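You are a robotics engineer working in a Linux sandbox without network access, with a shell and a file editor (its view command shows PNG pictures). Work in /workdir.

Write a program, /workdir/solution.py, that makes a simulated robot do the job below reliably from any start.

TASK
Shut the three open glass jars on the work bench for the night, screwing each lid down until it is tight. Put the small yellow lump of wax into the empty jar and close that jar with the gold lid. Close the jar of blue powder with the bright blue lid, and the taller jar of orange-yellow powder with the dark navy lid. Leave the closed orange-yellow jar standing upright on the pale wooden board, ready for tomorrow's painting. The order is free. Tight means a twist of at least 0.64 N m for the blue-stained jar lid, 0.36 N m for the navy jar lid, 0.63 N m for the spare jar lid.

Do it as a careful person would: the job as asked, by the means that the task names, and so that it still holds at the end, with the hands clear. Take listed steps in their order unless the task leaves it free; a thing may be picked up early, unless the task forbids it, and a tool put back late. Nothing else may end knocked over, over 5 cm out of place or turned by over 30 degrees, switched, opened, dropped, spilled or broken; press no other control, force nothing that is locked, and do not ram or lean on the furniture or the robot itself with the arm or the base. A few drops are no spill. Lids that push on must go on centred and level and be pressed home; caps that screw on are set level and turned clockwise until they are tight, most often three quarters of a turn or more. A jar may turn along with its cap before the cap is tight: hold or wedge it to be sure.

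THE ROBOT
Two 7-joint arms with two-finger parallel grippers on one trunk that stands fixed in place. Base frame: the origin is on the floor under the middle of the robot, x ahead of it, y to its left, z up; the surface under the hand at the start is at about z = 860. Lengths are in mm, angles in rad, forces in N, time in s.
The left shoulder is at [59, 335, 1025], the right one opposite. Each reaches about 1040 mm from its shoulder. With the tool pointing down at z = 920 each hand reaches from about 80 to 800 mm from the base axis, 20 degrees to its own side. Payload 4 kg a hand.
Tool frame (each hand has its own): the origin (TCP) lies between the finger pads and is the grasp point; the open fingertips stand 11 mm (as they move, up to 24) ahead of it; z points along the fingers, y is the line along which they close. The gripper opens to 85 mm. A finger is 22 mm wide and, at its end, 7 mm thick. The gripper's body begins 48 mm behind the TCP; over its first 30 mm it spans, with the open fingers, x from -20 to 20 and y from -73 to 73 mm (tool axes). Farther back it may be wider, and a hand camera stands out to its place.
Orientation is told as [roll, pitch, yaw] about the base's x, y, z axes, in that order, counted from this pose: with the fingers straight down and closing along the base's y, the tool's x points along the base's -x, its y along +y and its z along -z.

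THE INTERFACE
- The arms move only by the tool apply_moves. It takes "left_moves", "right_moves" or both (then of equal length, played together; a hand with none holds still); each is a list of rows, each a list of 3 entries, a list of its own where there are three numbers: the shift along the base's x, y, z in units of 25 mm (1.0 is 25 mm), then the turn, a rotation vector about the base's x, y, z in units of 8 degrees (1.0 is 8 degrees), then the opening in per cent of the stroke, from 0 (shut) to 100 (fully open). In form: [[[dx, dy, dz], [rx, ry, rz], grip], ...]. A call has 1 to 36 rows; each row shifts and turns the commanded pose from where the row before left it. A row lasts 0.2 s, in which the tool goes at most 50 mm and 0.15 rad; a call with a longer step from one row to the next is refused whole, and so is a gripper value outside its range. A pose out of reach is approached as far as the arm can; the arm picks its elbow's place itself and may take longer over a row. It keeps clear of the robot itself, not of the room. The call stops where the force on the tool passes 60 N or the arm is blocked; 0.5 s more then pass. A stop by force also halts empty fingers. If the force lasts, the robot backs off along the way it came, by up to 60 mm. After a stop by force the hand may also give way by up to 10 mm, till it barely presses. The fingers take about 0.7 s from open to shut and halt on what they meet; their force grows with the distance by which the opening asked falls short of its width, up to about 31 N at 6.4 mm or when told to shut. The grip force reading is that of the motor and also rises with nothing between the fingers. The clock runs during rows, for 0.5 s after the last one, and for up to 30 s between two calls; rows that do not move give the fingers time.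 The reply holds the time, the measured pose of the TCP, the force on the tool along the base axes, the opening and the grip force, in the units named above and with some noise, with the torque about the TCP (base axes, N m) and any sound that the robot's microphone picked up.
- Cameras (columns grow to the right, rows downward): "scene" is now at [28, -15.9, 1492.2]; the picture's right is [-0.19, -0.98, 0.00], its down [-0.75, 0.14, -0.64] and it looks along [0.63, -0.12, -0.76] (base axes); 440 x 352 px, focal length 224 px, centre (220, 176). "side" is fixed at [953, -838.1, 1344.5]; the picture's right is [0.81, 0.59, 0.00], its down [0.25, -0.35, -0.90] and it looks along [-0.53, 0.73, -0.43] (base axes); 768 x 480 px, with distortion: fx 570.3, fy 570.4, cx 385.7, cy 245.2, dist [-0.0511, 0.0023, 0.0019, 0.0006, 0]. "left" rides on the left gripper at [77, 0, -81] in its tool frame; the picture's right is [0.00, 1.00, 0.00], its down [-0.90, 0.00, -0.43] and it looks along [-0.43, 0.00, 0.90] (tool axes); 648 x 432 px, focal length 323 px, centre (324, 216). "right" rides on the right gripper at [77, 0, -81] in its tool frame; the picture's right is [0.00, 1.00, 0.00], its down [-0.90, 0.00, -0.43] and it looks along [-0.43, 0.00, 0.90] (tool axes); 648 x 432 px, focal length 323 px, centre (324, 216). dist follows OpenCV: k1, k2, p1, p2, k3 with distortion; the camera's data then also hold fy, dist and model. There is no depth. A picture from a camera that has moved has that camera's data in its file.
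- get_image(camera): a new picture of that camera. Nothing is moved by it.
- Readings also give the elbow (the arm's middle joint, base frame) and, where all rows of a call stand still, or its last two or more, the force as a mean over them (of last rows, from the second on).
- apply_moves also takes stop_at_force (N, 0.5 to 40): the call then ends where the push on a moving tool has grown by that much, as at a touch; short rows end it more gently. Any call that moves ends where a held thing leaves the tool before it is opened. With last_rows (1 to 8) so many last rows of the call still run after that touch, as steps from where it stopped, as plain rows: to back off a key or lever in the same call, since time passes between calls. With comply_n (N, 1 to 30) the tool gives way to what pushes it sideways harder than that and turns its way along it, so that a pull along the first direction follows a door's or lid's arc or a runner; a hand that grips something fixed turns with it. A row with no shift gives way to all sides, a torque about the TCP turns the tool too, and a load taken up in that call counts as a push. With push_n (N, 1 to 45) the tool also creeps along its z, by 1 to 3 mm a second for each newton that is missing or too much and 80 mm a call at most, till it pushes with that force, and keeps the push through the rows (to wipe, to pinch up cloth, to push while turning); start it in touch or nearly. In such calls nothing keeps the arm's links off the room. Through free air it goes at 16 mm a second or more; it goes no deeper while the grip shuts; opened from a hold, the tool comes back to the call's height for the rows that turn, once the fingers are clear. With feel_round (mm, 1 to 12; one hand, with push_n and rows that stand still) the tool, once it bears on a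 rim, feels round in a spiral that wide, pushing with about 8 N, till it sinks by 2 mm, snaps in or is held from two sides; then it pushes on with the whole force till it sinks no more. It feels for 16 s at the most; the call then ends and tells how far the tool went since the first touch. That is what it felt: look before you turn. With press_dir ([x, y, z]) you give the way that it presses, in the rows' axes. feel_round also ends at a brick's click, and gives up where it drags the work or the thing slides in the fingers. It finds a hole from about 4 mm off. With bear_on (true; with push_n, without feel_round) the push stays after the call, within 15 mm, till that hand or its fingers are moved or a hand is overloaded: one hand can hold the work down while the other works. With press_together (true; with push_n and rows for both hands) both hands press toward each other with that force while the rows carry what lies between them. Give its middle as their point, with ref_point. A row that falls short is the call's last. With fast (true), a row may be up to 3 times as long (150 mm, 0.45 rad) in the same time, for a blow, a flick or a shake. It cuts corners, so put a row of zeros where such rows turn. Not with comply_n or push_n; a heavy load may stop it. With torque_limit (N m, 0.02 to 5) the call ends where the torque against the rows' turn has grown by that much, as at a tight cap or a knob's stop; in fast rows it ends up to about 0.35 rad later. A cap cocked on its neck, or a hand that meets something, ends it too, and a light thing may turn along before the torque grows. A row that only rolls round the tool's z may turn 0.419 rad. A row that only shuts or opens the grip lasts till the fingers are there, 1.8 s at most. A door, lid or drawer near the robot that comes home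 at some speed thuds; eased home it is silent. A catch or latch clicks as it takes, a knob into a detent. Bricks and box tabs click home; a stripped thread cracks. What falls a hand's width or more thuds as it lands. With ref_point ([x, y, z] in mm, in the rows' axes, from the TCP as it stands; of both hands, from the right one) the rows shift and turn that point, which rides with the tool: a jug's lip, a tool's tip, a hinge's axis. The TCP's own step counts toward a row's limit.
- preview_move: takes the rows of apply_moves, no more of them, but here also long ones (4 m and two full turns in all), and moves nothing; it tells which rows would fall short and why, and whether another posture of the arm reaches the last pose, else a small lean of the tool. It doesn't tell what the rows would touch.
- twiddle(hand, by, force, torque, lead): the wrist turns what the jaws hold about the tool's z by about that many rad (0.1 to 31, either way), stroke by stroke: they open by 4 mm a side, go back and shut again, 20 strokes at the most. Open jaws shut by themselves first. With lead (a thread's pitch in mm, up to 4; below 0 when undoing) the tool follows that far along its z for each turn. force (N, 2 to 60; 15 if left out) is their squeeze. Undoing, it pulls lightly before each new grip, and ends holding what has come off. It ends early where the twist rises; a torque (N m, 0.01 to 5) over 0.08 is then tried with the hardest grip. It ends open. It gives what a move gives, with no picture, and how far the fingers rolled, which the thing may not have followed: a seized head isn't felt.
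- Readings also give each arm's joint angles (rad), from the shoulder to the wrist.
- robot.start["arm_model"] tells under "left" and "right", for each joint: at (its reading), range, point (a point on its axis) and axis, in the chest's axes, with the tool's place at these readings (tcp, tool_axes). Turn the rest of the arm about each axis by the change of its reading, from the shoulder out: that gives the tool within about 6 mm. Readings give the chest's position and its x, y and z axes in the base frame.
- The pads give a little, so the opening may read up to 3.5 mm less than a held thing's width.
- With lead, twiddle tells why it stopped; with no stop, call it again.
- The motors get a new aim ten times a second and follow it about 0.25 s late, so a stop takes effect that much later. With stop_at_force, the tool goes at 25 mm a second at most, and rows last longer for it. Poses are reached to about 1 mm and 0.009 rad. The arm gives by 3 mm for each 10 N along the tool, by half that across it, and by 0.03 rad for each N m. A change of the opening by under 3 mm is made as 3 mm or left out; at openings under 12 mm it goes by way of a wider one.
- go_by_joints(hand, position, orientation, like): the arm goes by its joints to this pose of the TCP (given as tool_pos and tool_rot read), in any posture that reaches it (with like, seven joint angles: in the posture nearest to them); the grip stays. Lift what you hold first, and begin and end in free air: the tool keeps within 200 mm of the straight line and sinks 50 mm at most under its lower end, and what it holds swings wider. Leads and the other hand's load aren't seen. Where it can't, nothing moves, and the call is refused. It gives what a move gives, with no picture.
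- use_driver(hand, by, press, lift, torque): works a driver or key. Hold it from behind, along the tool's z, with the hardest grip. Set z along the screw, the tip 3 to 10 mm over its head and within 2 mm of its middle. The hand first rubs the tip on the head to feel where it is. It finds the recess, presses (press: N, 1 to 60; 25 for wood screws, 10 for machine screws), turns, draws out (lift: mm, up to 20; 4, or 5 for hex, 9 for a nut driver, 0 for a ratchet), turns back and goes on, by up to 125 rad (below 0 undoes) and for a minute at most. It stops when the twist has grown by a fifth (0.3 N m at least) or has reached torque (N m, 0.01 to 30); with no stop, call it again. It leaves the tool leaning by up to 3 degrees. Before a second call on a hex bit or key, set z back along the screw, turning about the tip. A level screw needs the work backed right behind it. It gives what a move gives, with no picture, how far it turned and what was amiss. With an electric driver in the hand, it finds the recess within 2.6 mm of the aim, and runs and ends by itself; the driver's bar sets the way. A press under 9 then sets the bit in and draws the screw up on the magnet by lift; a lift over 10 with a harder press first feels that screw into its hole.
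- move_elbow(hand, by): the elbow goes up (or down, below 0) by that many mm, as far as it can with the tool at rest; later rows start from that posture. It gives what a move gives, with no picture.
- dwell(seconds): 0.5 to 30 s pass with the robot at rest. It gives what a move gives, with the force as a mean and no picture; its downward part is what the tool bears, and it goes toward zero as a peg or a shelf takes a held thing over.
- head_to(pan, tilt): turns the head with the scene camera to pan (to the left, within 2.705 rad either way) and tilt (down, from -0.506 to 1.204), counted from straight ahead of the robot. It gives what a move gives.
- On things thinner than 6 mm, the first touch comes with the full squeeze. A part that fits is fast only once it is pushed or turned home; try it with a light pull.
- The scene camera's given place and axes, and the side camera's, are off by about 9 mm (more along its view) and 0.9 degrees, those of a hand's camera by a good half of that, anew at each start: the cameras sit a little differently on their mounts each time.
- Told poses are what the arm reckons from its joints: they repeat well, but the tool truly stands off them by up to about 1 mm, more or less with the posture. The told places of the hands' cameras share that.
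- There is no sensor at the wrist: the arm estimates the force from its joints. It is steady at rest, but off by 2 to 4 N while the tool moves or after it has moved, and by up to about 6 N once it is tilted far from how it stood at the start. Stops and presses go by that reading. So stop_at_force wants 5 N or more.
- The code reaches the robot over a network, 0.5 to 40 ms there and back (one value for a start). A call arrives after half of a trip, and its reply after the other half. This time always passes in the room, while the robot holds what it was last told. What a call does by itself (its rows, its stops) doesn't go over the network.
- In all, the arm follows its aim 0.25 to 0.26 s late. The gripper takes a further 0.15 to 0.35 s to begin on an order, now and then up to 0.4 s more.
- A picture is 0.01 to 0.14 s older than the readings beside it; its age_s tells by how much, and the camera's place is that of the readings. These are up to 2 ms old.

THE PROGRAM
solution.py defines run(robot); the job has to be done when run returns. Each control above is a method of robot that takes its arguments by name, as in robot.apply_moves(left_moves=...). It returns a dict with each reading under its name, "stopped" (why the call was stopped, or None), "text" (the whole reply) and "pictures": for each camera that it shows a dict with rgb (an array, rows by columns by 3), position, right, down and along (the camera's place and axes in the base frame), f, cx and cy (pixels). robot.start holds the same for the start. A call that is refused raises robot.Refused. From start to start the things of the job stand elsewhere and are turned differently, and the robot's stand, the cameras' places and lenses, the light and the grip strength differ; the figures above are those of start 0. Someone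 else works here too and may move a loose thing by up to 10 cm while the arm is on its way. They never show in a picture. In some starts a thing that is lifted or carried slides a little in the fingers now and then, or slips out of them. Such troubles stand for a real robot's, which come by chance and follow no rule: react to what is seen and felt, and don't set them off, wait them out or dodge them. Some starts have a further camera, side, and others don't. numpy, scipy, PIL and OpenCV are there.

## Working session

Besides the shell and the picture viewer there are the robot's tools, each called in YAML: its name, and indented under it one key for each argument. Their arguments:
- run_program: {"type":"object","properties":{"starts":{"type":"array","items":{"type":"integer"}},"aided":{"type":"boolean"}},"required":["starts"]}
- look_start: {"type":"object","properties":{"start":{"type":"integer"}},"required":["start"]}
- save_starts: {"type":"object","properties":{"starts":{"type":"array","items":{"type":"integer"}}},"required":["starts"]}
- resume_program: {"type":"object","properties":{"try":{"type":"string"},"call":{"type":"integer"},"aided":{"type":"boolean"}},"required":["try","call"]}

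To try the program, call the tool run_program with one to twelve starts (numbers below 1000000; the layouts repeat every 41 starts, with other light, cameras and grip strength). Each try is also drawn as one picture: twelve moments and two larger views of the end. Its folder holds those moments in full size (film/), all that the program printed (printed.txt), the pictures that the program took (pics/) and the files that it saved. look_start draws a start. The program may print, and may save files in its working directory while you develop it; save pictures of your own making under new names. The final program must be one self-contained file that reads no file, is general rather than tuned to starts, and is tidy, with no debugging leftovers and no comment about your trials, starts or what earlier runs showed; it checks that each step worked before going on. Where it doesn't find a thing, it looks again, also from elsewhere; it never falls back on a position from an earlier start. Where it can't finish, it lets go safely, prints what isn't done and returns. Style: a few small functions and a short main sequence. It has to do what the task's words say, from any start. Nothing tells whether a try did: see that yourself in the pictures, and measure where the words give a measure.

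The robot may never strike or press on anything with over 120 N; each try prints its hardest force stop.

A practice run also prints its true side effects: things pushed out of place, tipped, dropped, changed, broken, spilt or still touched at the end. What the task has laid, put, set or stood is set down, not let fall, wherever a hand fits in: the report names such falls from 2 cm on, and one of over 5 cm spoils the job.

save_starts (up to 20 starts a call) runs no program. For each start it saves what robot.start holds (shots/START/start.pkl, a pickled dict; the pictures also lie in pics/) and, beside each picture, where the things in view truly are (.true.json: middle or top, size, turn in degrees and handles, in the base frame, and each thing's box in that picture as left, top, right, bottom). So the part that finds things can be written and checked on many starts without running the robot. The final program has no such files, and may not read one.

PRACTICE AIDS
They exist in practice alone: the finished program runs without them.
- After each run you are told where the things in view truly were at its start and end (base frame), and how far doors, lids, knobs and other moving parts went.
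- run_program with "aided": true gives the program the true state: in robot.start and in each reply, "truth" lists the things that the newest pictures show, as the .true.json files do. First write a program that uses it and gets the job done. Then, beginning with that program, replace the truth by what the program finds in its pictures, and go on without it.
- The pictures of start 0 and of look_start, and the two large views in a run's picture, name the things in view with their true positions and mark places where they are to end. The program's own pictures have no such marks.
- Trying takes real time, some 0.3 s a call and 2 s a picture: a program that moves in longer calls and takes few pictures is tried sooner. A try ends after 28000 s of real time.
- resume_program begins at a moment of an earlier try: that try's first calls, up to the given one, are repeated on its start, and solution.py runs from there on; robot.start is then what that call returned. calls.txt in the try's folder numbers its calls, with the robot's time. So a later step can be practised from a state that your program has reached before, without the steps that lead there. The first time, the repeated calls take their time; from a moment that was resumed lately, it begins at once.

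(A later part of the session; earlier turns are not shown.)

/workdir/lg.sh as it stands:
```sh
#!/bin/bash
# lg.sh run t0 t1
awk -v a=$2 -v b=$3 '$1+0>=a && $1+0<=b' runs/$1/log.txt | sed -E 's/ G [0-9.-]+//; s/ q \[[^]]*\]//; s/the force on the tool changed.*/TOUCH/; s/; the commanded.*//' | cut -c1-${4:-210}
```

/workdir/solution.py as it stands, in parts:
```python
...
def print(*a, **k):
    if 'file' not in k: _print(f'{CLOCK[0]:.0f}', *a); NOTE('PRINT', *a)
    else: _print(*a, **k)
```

run_program:
  starts: [241,243,206,209,212,217,220,223,226,229,232,235]
  aided: true

```text
start 241: the program ran to its end; ended at 647 s after 368 calls; force stops 0; side effects: none; picture: runs/034_start241/film.png
truly, at the start (base frame, mm): wax lump middle [211.0, 20.0, 865.0], turned -22.0 degrees; spare jar middle [220.0, 133.0, 903.0], turned 173.0 degrees; blue pigment jar middle [870.0, 162.0, 903.0], turned -132.0 degrees; ochre pigment jar middle [462.0, 191.0, 918.0], turned 131.0 degrees; birch painting panel middle [520.0, -278.0, 869.0], turned -126.0 degrees; navy jar lid middle [340.0, 50.0, 865.0], turned -90.0 degrees; white tissue middle [497.0, -74.0, 861.0], its own corners [[468.0, 0.0, 861.0], [427.0, -112.0, 860.0], [525.0, -148.0, 860.0], [566.0, -36.0, 862.0]], 100% lying open; lilac tissue middle [499.0, -53.0, 860.0], its own corners [[477.0, 24.0, 860.0], [426.0, -85.0, 860.0], [521.0, -129.0, 860.0], [572.0, -21.0, 860.0]], 100% lying open; pencil middle [521.0, 8.0, 863.0], turned 157.0 degrees; spare jar lid middle [280.0, 300.0, 865.0], turned -90.0 degrees; blue-stained jar lid middle [380.0, 350.0, 865.0], turned -90.0 degrees; tin of yellow wax middle [711.0, 8.0, 918.0], turned -90.0 degrees; pigment spoon middle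 [500.0, 425.0, 867.0], turned 5.0 degrees; typed paper slip middle [630.0, 160.0, 860.0], its own corners [[634.0, 176.0, 860.0], [621.0, 145.0, 860.0], [626.0, 143.0, 860.0], [639.0, 174.0, 860.0]], 100% lying open
truly, at the end (base frame, mm): wax lump middle [228.0, 123.0, 870.0], turned -1.0 degrees; spare jar middle [219.0, 134.0, 903.0], turned 168.0 degrees; blue pigment jar middle [868.0, 162.0, 903.0], turned -136.0 degrees; ochre pigment jar middle [523.0, -274.0, 936.0], turned 131.0 degrees; birch painting panel middle [520.0, -278.0, 869.0], turned -126.0 degrees; navy jar lid middle [523.0, -274.0, 991.0], turned -178.0 degrees; batch stamp middle [380.0, -520.0, 899.0], turned -90.0 degrees; pigment spoon middle [500.0, 425.0, 867.0], turned 5.0 degrees; sponge middle [530.0, -520.0, 876.0]; spare jar lid middle [219.0, 134.0, 943.0], turned 178.0 degrees; granite grinding slab middle [515.0, 585.0, 870.0], turned -87.0 degrees; recipe card middle [230.0, -580.0, 860.0], its own corners [[188.0, -519.0, 860.0], [196.0, -646.0, 860.0], [272.0, -641.0, 860.0], [263.0, -514.0, 860.0]], 100% lying open; right hot plate heat dial middle [699.0, 475.0, 903.0], turned to 210.0 degrees (shut 210.0, open 0.0)
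truly, parts that move: right hot plate heat dial turns from 210 (shut) to 0 (open) degrees: 210 at the start, 210 to 210 on the way, 210 at the end
209 The navy lid is tight: 0.98 N m felt, 0.36 N m wanted.
418 The gold lid is tight: 1.11 N m felt, 0.63 N m wanted.
585 The bright blue lid is tight: 1.24 N m felt, 0.64 N m wanted.

start 243: the program ran to its end; ended at 724 s after 438 calls; force stops 0; side effects: none; picture: runs/034_start243/film.png
truly, at the start (base frame, mm): wax lump middle [326.0, -167.0, 865.0], turned -114.0 degrees; spare jar middle [240.0, 59.0, 903.0], turned 155.0 degrees; blue pigment jar middle [914.0, 204.0, 903.0], turned 132.0 degrees; ochre pigment jar middle [695.0, -225.0, 918.0], turned 96.0 degrees; birch painting panel middle [651.0, -379.0, 869.0], turned 167.0 degrees; spare jar lid middle [330.0, 250.0, 865.0], turned -90.0 degrees; navy jar lid middle [390.0, 0.0, 865.0], turned -90.0 degrees; blue-stained jar lid middle [430.0, 300.0, 865.0], turned -90.0 degrees; white tissue middle [547.0, -124.0, 861.0], its own corners [[518.0, -50.0, 861.0], [477.0, -162.0, 860.0], [575.0, -198.0, 860.0], [616.0, -86.0, 862.0]], 100% lying open; lilac tissue middle [549.0, -103.0, 860.0], its own corners [[527.0, -26.0, 860.0], [476.0, -135.0, 860.0], [571.0, -179.0, 860.0], [622.0, -71.0, 860.0]], 100% lying open; pencil middle [571.0, -42.0, 863.0], turned 157.0 degrees
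truly, at the end (base frame, mm): wax lump middle [245.0, 58.0, 870.0], turned -135.0 degrees; spare jar middle [241.0, 61.0, 903.0], turned 150.0 degrees; blue pigment jar middle [914.0, 205.0, 903.0], turned 121.0 degrees; ochre pigment jar middle [647.0, -379.0, 936.0], turned 95.0 degrees; birch painting panel middle [651.0, -379.0, 869.0], turned 167.0 degrees; navy jar lid middle [647.0, -379.0, 991.0], turned -176.0 degrees; batch stamp middle [430.0, -570.0, 899.0], turned -90.0 degrees; pigment spoon middle [550.0, 375.0, 867.0], turned 5.0 degrees; granite grinding slab middle [565.0, 535.0, 870.0], turned -87.0 degrees; recipe card middle [280.0, -630.0, 860.0], its own corners [[238.0, -569.0, 860.0], [246.0, -696.0, 860.0], [322.0, -691.0, 860.0], [313.0, -564.0, 860.0]], 100% lying open; sponge middle [580.0, -570.0, 876.0]; weighing dish middle [350.0, 690.0, 875.0], turned -90.0 degrees; spare jar lid middle [241.0, 61.0, 943.0], turned -179.0 degrees; porcelain muller middle [485.0, 710.0, 911.0], turned -90.0 degrees
truly, parts that move: right hot plate heat dial turns from 210 (shut) to 0 (open) degrees: 210 at the start, 210 to 210 on the way, 210 at the end; left hot plate heat dial turns from 210 (shut) to 0 (open) degrees: 210 at the start, 210 to 210 on the way, 210 at the end
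232 The navy lid is tight: 0.80 N m felt, 0.36 N m wanted.
497 The gold lid is tight: 0.79 N m felt, 0.63 N m wanted.
663 The bright blue lid is tight: 0.97 N m felt, 0.64 N m wanted.

start 206: the program ran to its end; ended at 864 s after 434 calls; force stops 0; side effects: none; picture: runs/034_start206/film.png
truly, at the start (base frame, mm): wax lump middle [260.0, 54.0, 865.0], turned 26.0 degrees; spare jar middle [558.0, 211.0, 903.0], turned 28.0 degrees; blue pigment jar middle [905.0, 222.0, 903.0], turned 136.0 degrees; ochre pigment jar middle [539.0, 94.0, 918.0], turned -55.0 degrees; birch painting panel middle [749.0, -323.0, 869.0], turned 3.0 degrees; navy jar lid middle [390.0, 0.0, 865.0], turned -90.0 degrees; spare jar lid middle [330.0, 250.0, 865.0], turned -90.0 degrees; blue-stained jar lid middle [430.0, 300.0, 865.0], turned -90.0 degrees; lilac tissue middle [549.0, -103.0, 860.0], its own corners [[527.0, -26.0, 860.0], [476.0, -135.0, 860.0], [571.0, -179.0, 860.0], [622.0, -71.0, 860.0]], 100% lying open; white tissue middle [547.0, -124.0, 861.0], its own corners [[518.0, -50.0, 861.0], [477.0, -162.0, 860.0], [575.0, -198.0, 860.0], [616.0, -86.0, 862.0]], 100% lying open; pencil middle [571.0, -42.0, 863.0], turned 157.0 degrees; pigment spoon middle [550.0, 375.0, 867.0], turned 5.0 degrees; typed paper slip middle [680.0, 110.0, 860.0], its own corners [[684.0, 126.0, 860.0], [671.0, 95.0, 860.0], [676.0, 93.0, 860.0], [689.0, 124.0, 860.0]], 100% lying open; tin of yellow wax middle [761.0, -42.0, 918.0], turned -90.0 degrees
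truly, at the end (base frame, mm): wax lump middle [558.0, 206.0, 870.0], turned 26.0 degrees; spare jar middle [559.0, 206.0, 903.0], turned 11.0 degrees; blue pigment jar middle [892.0, 223.0, 903.0], turned 126.0 degrees; ochre pigment jar middle [755.0, -324.0, 936.0], turned -53.0 degrees; birch painting panel middle [749.0, -323.0, 869.0], turned 3.0 degrees; batch stamp middle [430.0, -570.0, 899.0], turned -90.0 degrees; spare jar lid middle [559.0, 206.0, 943.0], turned 173.0 degrees; pigment spoon middle [550.0, 375.0, 867.0], turned 5.0 degrees; granite grinding slab middle [565.0, 535.0, 870.0], turned -87.0 degrees; recipe card middle [280.0, -630.0, 860.0], its own corners [[238.0, -569.0, 860.0], [246.0, -696.0, 860.0], [322.0, -691.0, 860.0], [313.0, -564.0, 860.0]], 100% lying open; sponge middle [580.0, -570.0, 876.0]; weighing dish middle [350.0, 690.0, 875.0], turned -90.0 degrees; navy jar lid middle [755.0, -324.0, 991.0], turned -173.0 degrees; porcelain muller middle [485.0, 710.0, 911.0], turned -90.0 degrees
truly, parts that move: right hot plate heat dial turns from 210 (shut) to 0 (open) degrees: 210 at the start, 210 to 210 on the way, 210 at the end; left hot plate heat dial turns from 210 (shut) to 0 (open) degrees: 210 at the start, 210 to 210 on the way, 210 at the end; timer dial turns from 0 (shut) to 355 (open) degrees: 0 at the start, 0 to 0 on the way, 0 at the end
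220 The navy lid is tight: 0.99 N m felt, 0.36 N m wanted.
417 The gold lid is tight: 1.03 N m felt, 0.63 N m wanted.
451 While trying to close the blue jar: the blue jar slipped out of the fingers.
675 The bright blue lid is tight: 1.27 N m felt, 0.64 N m wanted.
713 While trying to put the blue jar back: the blue jar slipped out of the fingers.

start 209: the program ran to its end; ended at 1482 s after 730 calls; force stops 0; side effects: none; picture: runs/034_start209/film.png
truly, at the start (base frame, mm): wax lump middle [310.0, -132.0, 865.0], turned -155.0 degrees; spare jar middle [634.0, 169.0, 903.0], turned 130.0 degrees; blue pigment jar middle [793.0, 387.0, 903.0], turned 128.0 degrees; ochre pigment jar middle [870.0, -138.0, 918.0], turned 49.0 degrees; birch painting panel middle [737.0, -256.0, 869.0], turned -87.0 degrees; navy jar lid middle [490.0, 50.0, 865.0], turned -90.0 degrees; white tissue middle [647.0, -74.0, 861.0], its own corners [[618.0, 0.0, 861.0], [577.0, -112.0, 860.0], [675.0, -148.0, 860.0], [716.0, -36.0, 862.0]], 100% lying open; lilac tissue middle [649.0, -53.0, 860.0], its own corners [[627.0, 24.0, 860.0], [576.0, -84.0, 860.0], [671.0, -129.0, 860.0], [722.0, -21.0, 860.0]], 100% lying open; spare jar lid middle [430.0, 300.0, 865.0], turned -90.0 degrees; pencil middle [671.0, 8.0, 863.0], turned 157.0 degrees; blue-stained jar lid middle [530.0, 350.0, 865.0], turned -90.0 degrees
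truly, at the end (base frame, mm): wax lump middle [628.0, 257.0, 870.0], turned 61.0 degrees; spare jar middle [648.0, 251.0, 903.0], turned 122.0 degrees; blue pigment jar middle [792.0, 388.0, 903.0], turned 129.0 degrees; ochre pigment jar middle [738.0, -258.0, 936.0], turned 47.0 degrees; birch painting panel middle [737.0, -256.0, 869.0], turned -87.0 degrees; batch stamp middle [530.0, -520.0, 899.0], turned -90.0 degrees; recipe card middle [380.0, -580.0, 860.0], its own corners [[338.0, -519.0, 860.0], [347.0, -646.0, 860.0], [422.0, -641.0, 860.0], [413.0, -514.0, 860.0]], 100% lying open; spare jar lid middle [648.0, 251.0, 943.0], turned 173.0 degrees; navy jar lid middle [738.0, -258.0, 991.0], turned 180.0 degrees
truly, parts that move: right hot plate heat dial turns from 210 (shut) to 0 (open) degrees: 210 at the start, 210 to 210 on the way, 210 at the end
227 The navy lid is tight: 0.86 N m felt, 0.36 N m wanted.
260 While trying to stand the orange-yellow jar on the board: the orange-yellow jar slid down in the fingers.
463 While trying to put the wax into the empty jar: the wax slipped out of the fingers.
612 While trying to put the wax into the empty jar: the empty jar is not to be seen.
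847 While trying to close the jar with the wax: the gold lid does not go on.
1046 While trying to close the jar with the wax: the gold lid does not go on.
1274 The gold lid is tight: 1.29 N m felt, 0.63 N m wanted.
1412 The bright blue lid is tight: 1.23 N m felt, 0.64 N m wanted.

start 212: the program ran to its end; ended at 1060 s after 518 calls; force stops 0; side effects: none; picture: runs/034_start212/film.png
truly, at the start (base frame, mm): wax lump middle [612.0, -225.0, 865.0], turned 127.0 degrees; spare jar middle [424.0, 344.0, 903.0], turned 26.0 degrees; blue pigment jar middle [993.0, 243.0, 903.0], turned 2.0 degrees; ochre pigment jar middle [724.0, 74.0, 918.0], turned -114.0 degrees; birch painting panel middle [755.0, -299.0, 869.0], turned 176.0 degrees; batch stamp middle [530.0, -570.0, 899.0], turned -90.0 degrees; spare jar lid middle [430.0, 250.0, 865.0], turned -90.0 degrees; recipe card middle [380.0, -630.0, 860.0], its own corners [[338.0, -569.0, 860.0], [346.0, -696.0, 860.0], [422.0, -691.0, 860.0], [413.0, -564.0, 860.0]], 100% lying open; blue-stained jar lid middle [530.0, 300.0, 865.0], turned -90.0 degrees; sponge middle [680.0, -570.0, 876.0]; ink pad middle [430.0, -800.0, 868.0], turned -90.0 degrees; navy jar lid middle [490.0, 0.0, 865.0], turned -90.0 degrees; paint cleaner spray middle [680.0, -830.0, 972.0], turned 70.0 degrees; pigment spoon middle [650.0, 375.0, 867.0], turned 5.0 degrees
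truly, at the end (base frame, mm): wax lump middle [425.0, 350.0, 870.0], turned 173.0 degrees; spare jar middle [425.0, 343.0, 903.0], turned 23.0 degrees; blue pigment jar middle [981.0, 248.0, 903.0], turned -6.0 degrees; ochre pigment jar middle [759.0, -301.0, 936.0], turned -113.0 degrees; birch painting panel middle [755.0, -299.0, 869.0], turned 176.0 degrees; spare jar lid middle [425.0, 343.0, 943.0], turned -178.0 degrees; batch stamp middle [530.0, -570.0, 899.0], turned -90.0 degrees; recipe card middle [380.0, -630.0, 860.0], its own corners [[338.0, -569.0, 860.0], [346.0, -696.0, 860.0], [422.0, -691.0, 860.0], [413.0, -564.0, 860.0]], 100% lying open; weighing dish middle [450.0, 690.0, 875.0], turned -90.0 degrees
truly, parts that move: right hot plate heat dial turns from 210 (shut) to 0 (open) degrees: 210 at the start, 210 to 210 on the way, 210 at the end
211 The navy lid is tight: 1.10 N m felt, 0.36 N m wanted.
323 While trying to put the wax into the empty jar: the wax slipped out of the fingers.
461 While trying to put the wax into the empty jar: the fingers missed the wax.
704 The gold lid is tight: 1.32 N m felt, 0.63 N m wanted.
769 While trying to close the blue jar: the blue jar slipped out of the fingers.
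994 The bright blue lid is tight: 1.31 N m felt, 0.64 N m wanted.

start 217: the program ran to its end; ended at 540 s after 310 calls; force stops 0; side effects: none; picture: runs/034_start217/film.png
truly, at the start (base frame, mm): wax lump middle [499.0, -67.0, 865.0], turned -53.0 degrees; spare jar middle [374.0, 329.0, 903.0], turned -32.0 degrees; blue pigment jar middle [702.0, 256.0, 903.0], turned -69.0 degrees; ochre pigment jar middle [709.0, 110.0, 918.0], turned 80.0 degrees; birch painting panel middle [749.0, -304.0, 869.0], turned -110.0 degrees; navy jar lid middle [540.0, 50.0, 865.0], turned -90.0 degrees; spare jar lid middle [480.0, 300.0, 865.0], turned -90.0 degrees; white tissue middle [697.0, -74.0, 861.0], its own corners [[668.0, 0.0, 861.0], [627.0, -112.0, 860.0], [725.0, -148.0, 860.0], [766.0, -36.0, 862.0]], 100% lying open; lilac tissue middle [699.0, -53.0, 860.0], its own corners [[677.0, 24.0, 860.0], [626.0, -85.0, 860.0], [721.0, -129.0, 860.0], [772.0, -21.0, 860.0]], 100% lying open; blue-stained jar lid middle [580.0, 350.0, 865.0], turned -90.0 degrees; pencil middle [721.0, 8.0, 863.0], turned 157.0 degrees
truly, at the end (base frame, mm): wax lump middle [373.0, 330.0, 870.0], turned -50.0 degrees; spare jar middle [375.0, 328.0, 903.0], turned -33.0 degrees; blue pigment jar middle [699.0, 254.0, 903.0], turned -76.0 degrees; ochre pigment jar middle [749.0, -308.0, 936.0], turned 81.0 degrees; birch painting panel middle [749.0, -304.0, 869.0], turned -110.0 degrees; spare jar lid middle [375.0, 328.0, 943.0], turned -179.0 degrees; recipe card middle [430.0, -580.0, 860.0], its own corners [[388.0, -519.0, 860.0], [396.0, -646.0, 860.0], [472.0, -641.0, 860.0], [463.0, -514.0, 860.0]], 100% lying open; batch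 stamp middle [580.0, -520.0, 899.0], turned -90.0 degrees; blue-stained jar lid middle [699.0, 254.0, 943.0], turned 126.0 degrees; navy jar lid middle [749.0, -308.0, 991.0], turned 155.0 degrees
truly, parts that move: right hot plate heat dial turns from 210 (shut) to 0 (open) degrees: 210 at the start, 210 to 210 on the way, 210 at the end
209 The navy lid is tight: 1.11 N m felt, 0.36 N m wanted.
404 The gold lid is tight: 1.15 N m felt, 0.63 N m wanted.
519 The bright blue lid is tight: 1.37 N m felt, 0.64 N m wanted.

start 220: the program ran to its end; ended at 519 s after 283 calls; force stops 0; side effects: none; picture: runs/034_start220/film.png
truly, at the start (base frame, mm): wax lump middle [595.0, 89.0, 865.0], turned -148.0 degrees; spare jar middle [462.0, 97.0, 903.0], turned 9.0 degrees; blue pigment jar middle [659.0, 288.0, 903.0], turned 154.0 degrees; ochre pigment jar middle [784.0, -172.0, 918.0], turned -84.0 degrees; birch painting panel middle [608.0, -281.0, 869.0], turned 173.0 degrees; spare jar lid middle [430.0, 250.0, 865.0], turned -90.0 degrees; blue-stained jar lid middle [530.0, 300.0, 865.0], turned -90.0 degrees; navy jar lid middle [490.0, 0.0, 865.0], turned -90.0 degrees; pigment spoon middle [650.0, 375.0, 867.0], turned 5.0 degrees
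truly, at the end (base frame, mm): wax lump middle [446.0, 98.0, 870.0], turned -149.0 degrees; spare jar middle [461.0, 96.0, 903.0], turned -3.0 degrees; blue pigment jar middle [659.0, 287.0, 903.0], turned 153.0 degrees; ochre pigment jar middle [611.0, -282.0, 936.0], turned -88.0 degrees; birch painting panel middle [608.0, -281.0, 869.0], turned 173.0 degrees; navy jar lid middle [611.0, -282.0, 991.0], turned -162.0 degrees; batch stamp middle [530.0, -570.0, 899.0], turned -90.0 degrees; blue-stained jar lid middle [659.0, 287.0, 943.0], turned 139.0 degrees; spare jar lid middle [461.0, 96.0, 943.0], turned 174.0 degrees; recipe card middle [380.0, -630.0, 860.0], its own corners [[338.0, -569.0, 860.0], [346.0, -696.0, 860.0], [422.0, -691.0, 860.0], [413.0, -564.0, 860.0]], 100% lying open; weighing dish middle [450.0, 690.0, 875.0], turned -90.0 degrees
truly, parts that move: right hot plate heat dial turns from 210 (shut) to 0 (open) degrees: 210 at the start, 210 to 210 on the way, 210 at the end
218 The navy lid is tight: 0.83 N m felt, 0.36 N m wanted.
401 The gold lid is tight: 1.22 N m felt, 0.63 N m wanted.
495 The bright blue lid is tight: 1.35 N m felt, 0.64 N m wanted.

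start 223: the program ran to its end; ended at 587 s after 331 calls; force stops 0; side effects: none; picture: runs/034_start223/film.png
truly, at the start (base frame, mm): wax lump middle [539.0, -364.0, 865.0], turned 18.0 degrees; spare jar middle [407.0, 101.0, 903.0], turned -146.0 degrees; blue pigment jar middle [721.0, 135.0, 903.0], turned -139.0 degrees; ochre pigment jar middle [804.0, -168.0, 918.0], turned 155.0 degrees; birch painting panel middle [701.0, -351.0, 869.0], turned 150.0 degrees; spare jar lid middle [480.0, 250.0, 865.0], turned -90.0 degrees; navy jar lid middle [540.0, 0.0, 865.0], turned -90.0 degrees; blue-stained jar lid middle [580.0, 300.0, 865.0], turned -90.0 degrees; white tissue middle [697.0, -124.0, 861.0], its own corners [[668.0, -50.0, 861.0], [627.0, -162.0, 860.0], [725.0, -198.0, 860.0], [766.0, -86.0, 862.0]], 100% lying open; lilac tissue middle [699.0, -103.0, 860.0], its own corners [[677.0, -26.0, 860.0], [626.0, -135.0, 860.0], [721.0, -179.0, 860.0], [772.0, -71.0, 860.0]], 100% lying open; pencil middle [721.0, -42.0, 863.0], turned 157.0 degrees
truly, at the end (base frame, mm): wax lump middle [409.0, 102.0, 870.0], turned 17.0 degrees; spare jar middle [407.0, 99.0, 903.0], turned -149.0 degrees; blue pigment jar middle [721.0, 136.0, 903.0], turned -139.0 degrees; ochre pigment jar middle [705.0, -353.0, 936.0], turned 144.0 degrees; birch painting panel middle [701.0, -351.0, 869.0], turned 150.0 degrees; spare jar lid middle [407.0, 99.0, 943.0], turned 179.0 degrees; navy jar lid middle [705.0, -353.0, 991.0], turned 171.0 degrees; batch stamp middle [580.0, -570.0, 899.0], turned -90.0 degrees; recipe card middle [430.0, -630.0, 860.0], its own corners [[388.0, -569.0, 860.0], [396.0, -696.0, 860.0],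 [472.0, -691.0, 860.0], [463.0, -564.0, 860.0]], 100% lying open
truly, parts that move: right hot plate heat dial turns from 210 (shut) to 0 (open) degrees: 210 at the start, 210 to 210 on the way, 210 at the end
225 The navy lid is tight: 0.79 N m felt, 0.36 N m wanted.
407 The gold lid is tight: 1.22 N m felt, 0.63 N m wanted.
531 The bright blue lid is tight: 1.26 N m felt, 0.64 N m wanted.

start 226: the program ran to its end; ended at 664 s after 404 calls; force stops 0; side effects: none; picture: runs/034_start226/film.png
truly, at the start (base frame, mm): wax lump middle [386.0, -265.0, 865.0], turned 32.0 degrees; spare jar middle [690.0, 2.0, 903.0], turned 171.0 degrees; blue pigment jar middle [752.0, 194.0, 903.0], turned 47.0 degrees; ochre pigment jar middle [632.0, -295.0, 918.0], turned -87.0 degrees; birch painting panel middle [866.0, -343.0, 869.0], turned -125.0 degrees; spare jar lid middle [430.0, 200.0, 865.0], turned -90.0 degrees; navy jar lid middle [490.0, -50.0, 865.0], turned -90.0 degrees; blue-stained jar lid middle [530.0, 250.0, 865.0], turned -90.0 degrees; white tissue middle [647.0, -174.0, 861.0], its own corners [[618.0, -100.0, 861.0], [577.0, -212.0, 860.0], [675.0, -248.0, 860.0], [716.0, -136.0, 862.0]], 100% lying open; lilac tissue middle [649.0, -153.0, 860.0], its own corners [[627.0, -76.0, 860.0], [576.0, -185.0, 860.0], [671.0, -229.0, 860.0], [722.0, -121.0, 860.0]], 100% lying open; pencil middle [671.0, -92.0, 863.0], turned 157.0 degrees; pigment spoon middle [650.0, 325.0, 867.0], turned 5.0 degrees; typed paper slip middle [780.0, 59.0, 860.0], its own corners [[784.0, 76.0, 860.0], [771.0, 45.0, 860.0], [776.0, 43.0, 860.0], [789.0, 74.0, 860.0]], 100% lying open
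truly, at the end (base frame, mm): wax lump middle [703.0, 17.0, 870.0], turned -83.0 degrees; spare jar middle [691.0, 1.0, 903.0], turned 168.0 degrees; blue pigment jar middle [753.0, 195.0, 903.0], turned 42.0 degrees; ochre pigment jar middle [870.0, -348.0, 936.0], turned -88.0 degrees; birch painting panel middle [866.0, -343.0, 869.0], turned -125.0 degrees; batch stamp middle [530.0, -620.0, 899.0], turned -90.0 degrees; weighing dish middle [450.0, 640.0, 875.0], turned -90.0 degrees; recipe card middle [380.0, -680.0, 860.0], its own corners [[338.0, -619.0, 860.0], [346.0, -746.0, 860.0], [422.0, -741.0, 860.0], [413.0, -614.0, 860.0]], 100% lying open
truly, parts that move: right hot plate heat dial turns from 210 (shut) to 0 (open) degrees: 210 at the start, 210 to 210 on the way, 210 at the end; left hot plate heat dial turns from 210 (shut) to 0 (open) degrees: 210 at the start, 210 to 210 on the way, 210 at the end; timer dial turns from 0 (shut) to 355 (open) degrees: 0 at the start, 0 to 0 on the way, 0 at the end
235 The navy lid is tight: 0.79 N m felt, 0.36 N m wanted.
453 The gold lid is tight: 1.03 N m felt, 0.63 N m wanted.
610 The bright blue lid is tight: 0.95 N m felt, 0.64 N m wanted.

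start 229: the program ran to its end; ended at 605 s after 367 calls; force stops 0; side effects: none; picture: runs/034_start229/film.png
truly, at the start (base frame, mm): wax lump middle [333.0, -241.0, 865.0], turned -113.0 degrees; spare jar middle [592.0, 118.0, 903.0], turned 166.0 degrees; blue pigment jar middle [686.0, 225.0, 903.0], turned 110.0 degrees; ochre pigment jar middle [760.0, -215.0, 918.0], turned -171.0 degrees; birch painting panel middle [586.0, -390.0, 869.0], turned -61.0 degrees; spare jar lid middle [430.0, 250.0, 865.0], turned -90.0 degrees; blue-stained jar lid middle [530.0, 300.0, 865.0], turned -90.0 degrees; navy jar lid middle [490.0, 0.0, 865.0], turned -90.0 degrees
truly, at the end (base frame, mm): wax lump middle [601.0, 114.0, 870.0], turned -131.0 degrees; spare jar middle [591.0, 118.0, 903.0], turned 162.0 degrees; blue pigment jar middle [686.0, 222.0, 903.0], turned 99.0 degrees; ochre pigment jar middle [588.0, -395.0, 936.0], turned -172.0 degrees; birch painting panel middle [586.0, -390.0, 869.0], turned -61.0 degrees; navy jar lid middle [588.0, -395.0, 991.0], turned 176.0 degrees; batch stamp middle [530.0, -570.0, 899.0], turned -90.0 degrees; recipe card middle [380.0, -630.0, 860.0], its own corners [[338.0, -569.0, 860.0], [346.0, -696.0, 860.0], [422.0, -691.0, 860.0], [413.0, -564.0, 860.0]], 100% lying open; spare jar lid middle [591.0, 118.0, 943.0], turned 174.0 degrees; blue-stained jar lid middle [686.0, 222.0, 943.0], turned 154.0 degrees; weighing dish middle [450.0, 690.0, 875.0], turned -90.0 degrees
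truly, parts that move: right hot plate heat dial turns from 210 (shut) to 0 (open) degrees: 210 at the start, 210 to 210 on the way, 210 at the end
221 The navy lid is tight: 1.13 N m felt, 0.36 N m wanted.
420 The gold lid is tight: 1.05 N m felt, 0.63 N m wanted.
553 The bright blue lid is tight: 0.98 N m felt, 0.64 N m wanted.

start 232: the program ran to its end; ended at 581 s after 325 calls; force stops 0; side effects: none; picture: runs/034_start232/film.png
truly, at the start (base frame, mm): wax lump middle [513.0, -185.0, 865.0], turned 169.0 degrees; spare jar middle [457.0, 167.0, 903.0], turned -29.0 degrees; blue pigment jar middle [831.0, 386.0, 903.0], turned -60.0 degrees; ochre pigment jar middle [731.0, 211.0, 918.0], turned -81.0 degrees; birch painting panel middle [825.0, -236.0, 869.0], turned 169.0 degrees; spare jar lid middle [480.0, 300.0, 865.0], turned -90.0 degrees; navy jar lid middle [540.0, 50.0, 865.0], turned -90.0 degrees; blue-stained jar lid middle [580.0, 350.0, 865.0], turned -90.0 degrees
truly, at the end (base frame, mm): wax lump middle [451.0, 188.0, 870.0], turned -148.0 degrees; spare jar middle [456.0, 167.0, 903.0], turned -29.0 degrees; blue pigment jar middle [831.0, 386.0, 903.0], turned -60.0 degrees; ochre pigment jar middle [829.0, -238.0, 936.0], turned -90.0 degrees; birch painting panel middle [825.0, -236.0, 869.0], turned 169.0 degrees; spare jar lid middle [456.0, 167.0, 943.0], turned 166.0 degrees; recipe card middle [430.0, -580.0, 860.0], its own corners [[388.0, -519.0, 860.0], [397.0, -646.0, 860.0], [472.0, -641.0, 860.0], [463.0, -514.0, 860.0]], 100% lying open; batch stamp middle [580.0, -520.0, 899.0], turned -90.0 degrees
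truly, parts that move: right hot plate heat dial turns from 210 (shut) to 0 (open) degrees: 210 at the start, 210 to 210 on the way, 210 at the end; left hot plate heat dial turns from 210 (shut) to 0 (open) degrees: 210 at the start, 210 to 210 on the way, 210 at the end
209 The navy lid is tight: 0.87 N m felt, 0.36 N m wanted.
383 The gold lid is tight: 1.19 N m felt, 0.63 N m wanted.
518 The bright blue lid is tight: 1.40 N m felt, 0.64 N m wanted.

start 235: the program ran to its end; ended at 730 s after 387 calls; force stops 0; side effects: none; picture: runs/034_start235/film.png
truly, at the start (base frame, mm): wax lump middle [567.0, 82.0, 865.0], turned -36.0 degrees; spare jar middle [551.0, 211.0, 903.0], turned -32.0 degrees; blue pigment jar middle [699.0, 287.0, 903.0], turned 174.0 degrees; ochre pigment jar middle [875.0, -137.0, 918.0], turned 137.0 degrees; birch painting panel middle [600.0, -296.0, 869.0], turned 73.0 degrees; spare jar lid middle [430.0, 300.0, 865.0], turned -90.0 degrees; blue-stained jar lid middle [530.0, 350.0, 865.0], turned -90.0 degrees; navy jar lid middle [490.0, 50.0, 865.0], turned -90.0 degrees; white tissue middle [647.0, -74.0, 861.0], its own corners [[618.0, 0.0, 861.0], [577.0, -112.0, 860.0], [675.0, -148.0, 860.0], [716.0, -36.0, 862.0]], 100% lying open; lilac tissue middle [649.0, -53.0, 860.0], its own corners [[627.0, 24.0, 860.0], [576.0, -85.0, 860.0], [671.0, -129.0, 860.0], [722.0, -21.0, 860.0]], 100% lying open; pencil middle [671.0, 8.0, 863.0], turned 157.0 degrees; pigment spoon middle [650.0, 425.0, 867.0], turned 5.0 degrees
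truly, at the end (base frame, mm): wax lump middle [547.0, 206.0, 870.0], turned -34.0 degrees; spare jar middle [550.0, 209.0, 903.0], turned -48.0 degrees; blue pigment jar middle [698.0, 285.0, 903.0], turned 157.0 degrees; ochre pigment jar middle [603.0, -293.0, 936.0], turned 139.0 degrees; birch painting panel middle [600.0, -296.0, 869.0], turned 73.0 degrees; navy jar lid middle [603.0, -293.0, 991.0], turned -153.0 degrees; spare jar lid middle [550.0, 209.0, 943.0], turned 166.0 degrees; batch stamp middle [530.0, -520.0, 899.0], turned -90.0 degrees; recipe card middle [380.0, -580.0, 860.0], its own corners [[338.0, -519.0, 860.0], [346.0, -646.0, 860.0], [422.0, -641.0, 860.0], [413.0, -514.0, 860.0]], 100% lying open; blue-stained jar lid middle [698.0, 285.0, 943.0], turned 154.0 degrees
truly, parts that move: right hot plate heat dial turns from 210 (shut) to 0 (open) degrees: 210 at the start, 210 to 210 on the way, 210 at the end
214 While trying to close the orange-yellow jar: the navy lid does not go on.
423 The navy lid is tight: 0.94 N m felt, 0.36 N m wanted.
606 The gold lid is tight: 1.10 N m felt, 0.63 N m wanted.
708 The bright blue lid is tight: 1.08 N m felt, 0.64 N m wanted.
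```

```bash
cd /workdir && f(){ ./lg.sh $1 $2 $3 200 | grep "LID\|rim\|PRINT" | sed -E 's/ +LID [a-z ]*lid vs seat/ LID/; s/agree/ag/' | cut -c1-170; }; echo 235; f 034_start235 160 215; echo; f 034_start235 360 410 | head -5; echo 209; f 034_start209 780 848; echo; f 034_start209 980 1047; echo; f 034_start209 1180 1260 | head -8; grep -n "def REL" -A8 src/z_truth.py
```

```text
235
 166.3   LOC rim orange-yellow jar | orange-yellow jar [679.5, 168.3, 860.0] fit 0.87 err [-1.5, -1.7, 0.0]
 188.9 LID [-1.5, -0.4, 22.5] lean [-1.1, -0.1] ag 0.9 err [-1.0, 0.9, -1.2] (203.0, 138.0, [679.0, 167.0, 1000.0], 0, [681.0, 170.0, 918.0])
 190.1 LID [0.5, -0.0, 9.5] lean [-1.1, -0.2] ag 0.98 err [-1.1, 0.3, -1.2] (203.0, 138.0, [681.0, 168.0, 987.0], 0, [681.0, 170.0, 918.0])
 192.3 LID [0.3, 0.3, 2.9] lean [-0.6, 0.0] ag 0.95 err [-1.2, 0.6, -1.8] (203.0, 138.0, [681.0, 168.0, 981.0], 0, [681.0, 170.0, 918.0])
 196.3 LID [0.2, -0.2, 2.8] lean [-0.5, -0.1] ag 0.97 err [-1.3, 1.2, -1.9] (203.0, 138.0, [681.0, 167.0, 981.0], 0, [681.0, 170.0, 918.0])
 198.3 LID [-0.1, -0.5, 9.7] lean [-0.8, 0.3] ag 0.98 err [-0.6, 0.9, -2.0] (203.0, 138.0, [680.0, 167.0, 988.0], 0, [681.0, 170.0, 918.0])
 200.8 LID [0.2, -0.3, 2.9] lean [-0.4, 0.1] ag 0.95 err [-1.3, 1.1, -1.8] (203.0, 138.0, [681.0, 167.0, 981.0], 0, [681.0, 170.0, 918.0])
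 204.8 LID [1.5, -0.6, 2.9] lean [-0.7, 0.1] ag 0.95 err [-1.0, 0.7, -1.8] (203.0, 138.0, [682.0, 167.0, 981.0], 0, [681.0, 170.0, 918.0])
 206.7 LID [0.1, -0.4, 10.9] lean [-0.7, 0.5] ag 0.98 err [-1.4, 0.9, -1.8] (203.0, 138.0, [681.0, 167.0, 989.0], 1, [681.0, 170.0, 918.0])
 209.3 LID [0.4, -0.5, 2.9] lean [-0.4, 0.2] ag 0.95 err [-1.1, 0.8, -1.8] (203.0, 138.0, [681.0, 167.0, 981.0], 0, [681.0, 170.0, 918.0])
 213.3 LID [-0.0, -0.9, 2.6] lean [0.1, 0.0] ag 0.92 err [-1.5, 1.4, -2.1] (203.0, 138.0, [681.0, 166.0, 981.0], 1, [681.0, 170.0, 918.0])
 214.1 PRINT While trying to close the orange-yellow jar: the navy lid does not go on.

 364.4   LOC rim orange-yellow jar | orange-yellow jar [679.9, 168.1, 860.0] fit 0.85 err [-1.1, -1.9, 0.0]
 386.2 LID [-1.2, 0.2, 18.4] lean [-0.9, 0.2] ag 0.97 err [-0.3, 1.3, -1.3] (202.0, 138.0, [679.0, 167.0, 996.0], 0, [681.0, 170.0, 918.0])
 387.4 LID [-0.0, 2.5, 7.1] lean [-1.0, 0.1] ag 0.98 err [-1.1, 1.6, -1.6] (202.0, 138.0, [681.0, 169.0, 985.0], 0, [681.0, 170.0, 918.0])
 388.6 LID [0.0, 2.4, 7.4] lean [-1.0, 0.1] ag 0.98 err [-1.1, 1.5, -2.3] (202.0, 138.0, [681.0, 169.0, 986.0], 0, [681.0, 170.0, 918.0])
 391.3 LID [0.2, 3.0, -2.1] lean [-0.9, 0.1] ag 0.98 err [-0.8, 1.1, -1.8] (204.0, 139.0, [681.0, 170.0, 976.0], 0, [681.0, 170.0, 918.0])
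209
 802.5   LOC rim empty jar | empty jar [651.7, 253.7, 860.0] fit 0.89 err [2.7, 1.7, 0.0]
 822.0 LID [1.0, 0.6, 20.9] lean [0.4, 0.2] ag 1.0 err [0.7, 1.3, 1.2] (220.0, 135.0, [652.0, 253.0, 966.0], 0, [649.0, 252.0, 903.0])
 823.2 LID [-0.1, -0.1, 9.6] lean [0.4, 0.1] ag 1.0 err [1.6, 0.6, 0.9] (220.0, 135.0, [650.0, 253.0, 955.0], 0, [649.0, 252.0, 903.0])
 825.1 LID [-0.1, 0.5, 5.6] lean [0.3, 0.3] ag 0.97 err [1.6, 1.2, 0.9] (220.0, 135.0, [650.0, 253.0, 951.0], 0, [649.0, 252.0, 903.0])
 829.1 LID [1.4, -0.5, 5.5] lean [0.1, -0.0] ag 0.98 err [1.1, 1.2, 0.8] (220.0, 135.0, [652.0, 252.0, 951.0], 0, [649.0, 252.0, 903.0])
 831.1 LID [-0.3, 1.0, 8.5] lean [0.3, 0.3] ag 0.98 err [1.4, 0.7, 0.8] (220.0, 135.0, [650.0, 254.0, 954.0], 0, [649.0, 252.0, 903.0])
 832.3 LID [-0.1, -0.2, 9.9] lean [0.3, 0.3] ag 1.0 err [1.6, 1.5, 1.2] (220.0, 135.0, [650.0, 252.0, 955.0], 0, [649.0, 252.0, 903.0])
 834.2 LID [-0.1, -0.3, 5.5] lean [0.1, 0.4] ag 0.98 err [1.6, 1.4, 0.8] (220.0, 135.0, [650.0, 252.0, 951.0], 0, [649.0, 252.0, 903.0])
 838.3 LID [1.3, -0.7, 5.4] lean [0.1, 0.0] ag 0.98 err [1.0, 1.0, 0.7] (220.0, 135.0, [652.0, 252.0, 951.0], 0, [649.0, 252.0, 903.0])
 840.2 LID [-0.2, -0.3, 9.4] lean [0.2, 0.3] ag 1.0 err [1.5, 1.4, 0.7] (220.0, 135.0, [650.0, 252.0, 955.0], 0, [649.0, 252.0, 903.0])
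 842.3 LID [-0.1, -0.3, 5.5] lean [0.1, 0.4] ag 0.98 err [1.5, 1.4, 0.8] (220.0, 135.0, [650.0, 252.0, 951.0], 0, [649.0, 252.0, 903.0])
 846.4 LID [0.5, -0.0, 5.3] lean [0.1, 0.3] ag 0.98 err [1.2, 0.7, 0.6] (220.0, 135.0, [651.0, 253.0, 951.0], 0, [649.0, 252.0, 903.0])
 847.2 PRINT While trying to close the jar with the wax: the gold lid does not go on.

 999.6   LOC rim empty jar | empty jar [651.7, 253.0, 860.0] fit 0.91 err [2.7, 1.0, 0.0]
1019.5 LID [0.9, -0.1, 22.5] lean [-0.6, -0.5] ag 1.0 err [1.6, 0.9, 1.8] (220.0, 135.0, [651.0, 252.0, 967.0], 1, [649.0, 252.0, 903.0])
1020.7 LID [-0.1, 0.0, 8.3] lean [-0.6, -0.5] ag 0.98 err [1.6, 0.0, 0.6] (220.0, 135.0, [650.0, 253.0, 954.0], 1, [649.0, 252.0, 903.0])
1022.5 LID [0.3, 0.0, 6.1] lean [-0.6, -0.4] ag 1.0 err [1.0, 0.0, 1.4] (220.0, 135.0, [651.0, 253.0, 951.0], 1, [649.0, 252.0, 903.0])
1026.5 LID [-0.3, -0.2, 5.6] lean [-0.7, -0.3] ag 0.97 err [1.3, 0.8, 0.9] (220.0, 135.0, [650.0, 252.0, 951.0], 1, [649.0, 252.0, 903.0])
1028.5 LID [0.1, -0.1, 9.2] lean [-0.5, -0.5] ag 1.0 err [1.8, 0.9, 1.5] (220.0, 135.0, [650.0, 252.0, 954.0], 1, [649.0, 252.0, 903.0])
1030.6 LID [0.3, 0.1, 5.9] lean [-0.4, -0.3] ag 0.98 err [0.9, 0.1, 1.2] (220.0, 135.0, [651.0, 253.0, 951.0], 1, [649.0, 252.0, 903.0])
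1034.6 LID [0.2, -0.1, 5.7] lean [-0.3, 0.0] ag 0.98 err [0.9, 0.9, 1.0] (220.0, 135.0, [651.0, 252.0, 951.0], 0, [649.0, 252.0, 903.0])
1036.5 LID [-0.3, -1.3, 7.7] lean [-0.3, -0.1] ag 0.98 err [1.4, 0.7, 1.0] (220.0, 135.0, [650.0, 251.0, 953.0], 0, [649.0, 252.0, 903.0])
1037.7 LID [1.1, -0.2, 9.9] lean [-0.3, -0.1] ag 0.98 err [1.8, 0.8, 1.2] (220.0, 135.0, [651.0, 252.0, 955.0], 1, [649.0, 252.0, 903.0])
1039.0 LID [0.2, -1.3, 9.1] lean [-0.3, -0.2] ag 0.97 err [0.9, 0.7, 1.4] (220.0, 135.0, [651.0, 251.0, 954.0], 1, [649.0, 252.0, 903.0])
1040.8 LID [0.3, -1.2, 5.9] lean [-0.2, -0.1] ag 0.97 err [1.0, 0.8, 1.2] (220.0, 135.0, [651.0, 251.0, 951.0], 0, [649.0, 252.0, 903.0])
1044.8 LID [0.5, -0.8, 5.7] lean [-0.2, 0.0] ag 0.98 err [1.2, 0.2, 1.0] (220.0, 135.0, [651.0, 252.0, 951.0], 0, [649.0, 252.0, 903.0])
1045.6 PRINT While trying to close the jar with the wax: the gold lid does not go on.

1196.7   LOC rim empty jar | empty jar [652.4, 253.9, 860.0] fit 0.9 err [3.4, 1.9, 0.0]
1216.4 LID [1.4, 1.4, 28.6] lean [-0.5, -0.3] ag 0.97 err [1.8, 1.3, 1.9] (218.0, 135.0, [652.0, 254.0, 973.0], 1, [649.0, 252.0, 903.0])
1217.6 LID [-0.8, -0.0, 7.5] lean [-0.4, -0.1] ag 1.0 err [1.6, 0.9, 0.8] (218.0, 135.0, [650.0, 253.0, 953.0], 1, [649.0, 252.0, 903.0])
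1218.8 LID [0.5, 0.2, 9.0] lean [-0.3, -0.4] ag 0.95 err [1.9, 1.1, 1.3] (218.0, 135.0, [651.0, 253.0, 954.0], 1, [649.0, 252.0, 903.0])
1220.8 LID [0.6, 0.1, 5.9] lean [-0.3, -0.2] ag 0.98 err [2.0, 1.1, 1.2] (218.0, 135.0, [651.0, 253.0, 951.0], 1, [649.0, 252.0, 903.0])
1224.8 LID [1.3, -0.6, 5.8] lean [-0.2, -0.3] ag 0.98 err [1.7, 1.3, 1.1] (218.0, 135.0, [652.0, 252.0, 951.0], 1, [649.0, 252.0, 903.0])
1226.8 LID [0.1, 0.7, 9.7] lean [0.3, 0.4] ag 0.97 err [1.5, 0.6, 1.0] (218.0, 135.0, [651.0, 254.0, 955.0], 0, [649.0, 252.0, 903.0])
1228.0 LID [0.1, -0.6, 8.3] lean [0.2, 0.3] ag 0.98 err [1.5, 1.3, 1.6] (218.0, 135.0, [651.0, 252.0, 953.0], 0, [649.0, 252.0, 903.0])
14:def REL(jar):
15-    if TN[jar.name] not in TR: return None
16-    j, l = TR[TN[jar.name]], TR[TN[jar.lid.name]]
17-    return (j['yaw'] - l['yaw']) % 360, j['yaw'], l['centre'], l.get('tilt'), j['centre']
18-_call = Arm.call
19-def call(self, control, **a):
20-    r = _call(self, control, **a); CLOCK[0] = r['time']
21-    extra = [x[:160] for x in r['text'].split('\n') if x and not x.startswith(('left', 'right', 'chest', 'head', 'time', 'stopped'))]
22-    NOTE(self.side[0], control[:5], len(a.get(self.side + '_moves', [])), self.pose()[:3].round(1).tolist(), np.degrees(self.pose()[3:]).round().tolist(), 'gap', self.read('finger_gap'), 'G', self.read('grip_force'), 'F', self.read('wrist_force').tolist(), 'q', self.read('joint angles').round(1).tolist(), (r['stopped'] or '')[:90], *extra)
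```

```bash
cd /workdir && grep -l feel_round runs/*/solution.py | tr '\n' ' '; echo; grep -h -i "felt\|feel\|spiral" $(grep -l feel_round runs/*/solution.py | sed 's/solution.py/printed.txt/') $(ls $(grep -l feel_round runs/*/solution.py | sed 's/solution.py/log.txt/') 2>/dev/null) | cut -c1-260 | head -14; cat > ls.py <<'E'
import re,glob,sys,numpy as np
# first touches of lids: true offset and whether they sank
rows=[]
for f in sorted(sum([glob.glob(p+'/log.txt') for p in sys.argv[1:]],[])):
    last=None
    for l in open(f):
        m=re.match(r'\s*([\d.]+) l apply (\d+) ',l)
        if m: last=int(m.group(2))
        m=re.search(r'([\d.]+) +LID (.*) vs seat (\[.*?\]) lean (\[.*?\]) agree (\S+) err (\[.*?\]) \((.*)\)',l)
        if m and last in (11,17):
            vs,lean,err=map(eval,(m.group(3),m.group(4),m.group(6))); rel=eval('('+m.group(7)+')')
            lc,jc=np.array(rel[2]),np.array(rel[4]); h=lc[2]-5-(jc[2]+(58 if jc[2]>910 else 43)-4.7)
            rows.append((f[5:-8],m.group(1),last,np.hypot(*(lc-jc)[:2]),h,np.hypot(*lean)))
for kind in (11,17):
    r=[x for x in rows if x[2]==kind]; print('touch' if kind==11 else 'spiral',len(r),'in',sum(x[4]<2 for x in r),'on rim',sum(x[4]>=2 for x in r))
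print([(x[0],x[1],round(x[3],1),round(x[4],1),round(x[5],1)) for x in rows if x[2]==11 and x[4]>=2 and '209' not in x[0] and '235' not in x[0]])
E
python ls.py 'runs/02[234]_*' 'runs/03[34]_*'
```

```text
runs/009_start0/solution.py 
   spiral [407.8, 74.6, 960.8] [-1.3, 0.8, 5.2] ([408.0, 74.0, 946.0], 0) ([407.0, 74.0], 0)  []
   spiral [407.9, 76.0, 960.9] [0.0, -2.7, 4.9] ([408.0, 75.0, 946.0], 0) ([407.0, 74.0], 0)  []
   spiral [406.6, 71.4, 961.4] [-2.5, 1.4, 6.2] ([406.0, 70.0, 948.0], 11) ([407.0, 74.0], 0)  []
   spiral [406.2, 74.8, 959.7] [4.3, 1.7, 5.2] ([406.0, 74.0, 947.0], 1) ([406.0, 74.0], 0)  []
   feel [408.3, 77.5, 959.7] [-2.7, -1.3, 7.1] ([408.0, 76.0, 946.0], 0) ([408.0, 76.0], 0)  ['the left tool went since the first touch: [1.0, 1.8, -0.3]']
   feel [405.3, 74.6, 959.2] [4.6, -0.1, 6.8] ([405.0, 74.0, 946.0], 0) ([405.0, 74.0], 0)  ['the left tool went since the first touch: [-4.0, 1.2, -4.8]']
touch 140 in 122 on rim 18
spiral 17 in 6 on rim 11
[('022_start10', '493.1', np.float64(1.4), np.float64(2.7), np.float64(5.4)), ('022_start10', '498.4', np.float64(2.0), np.float64(4.7), np.float64(1.1)), ('023_start23', '180.3', np.float64(2.0), np.float64(3.7), np.float64(0.8)), ('033_start10', '529.7', np.float64(2.2), np.float64(4.7), np.float64(0.4)), ('033_start19', '151.9', np.float64(1.4), np.float64(4.7), np.float64(1.0)), ('034_start241', '542.2', np.float64(1.4), np.float64(4.7), np.float64(0.5))]
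```

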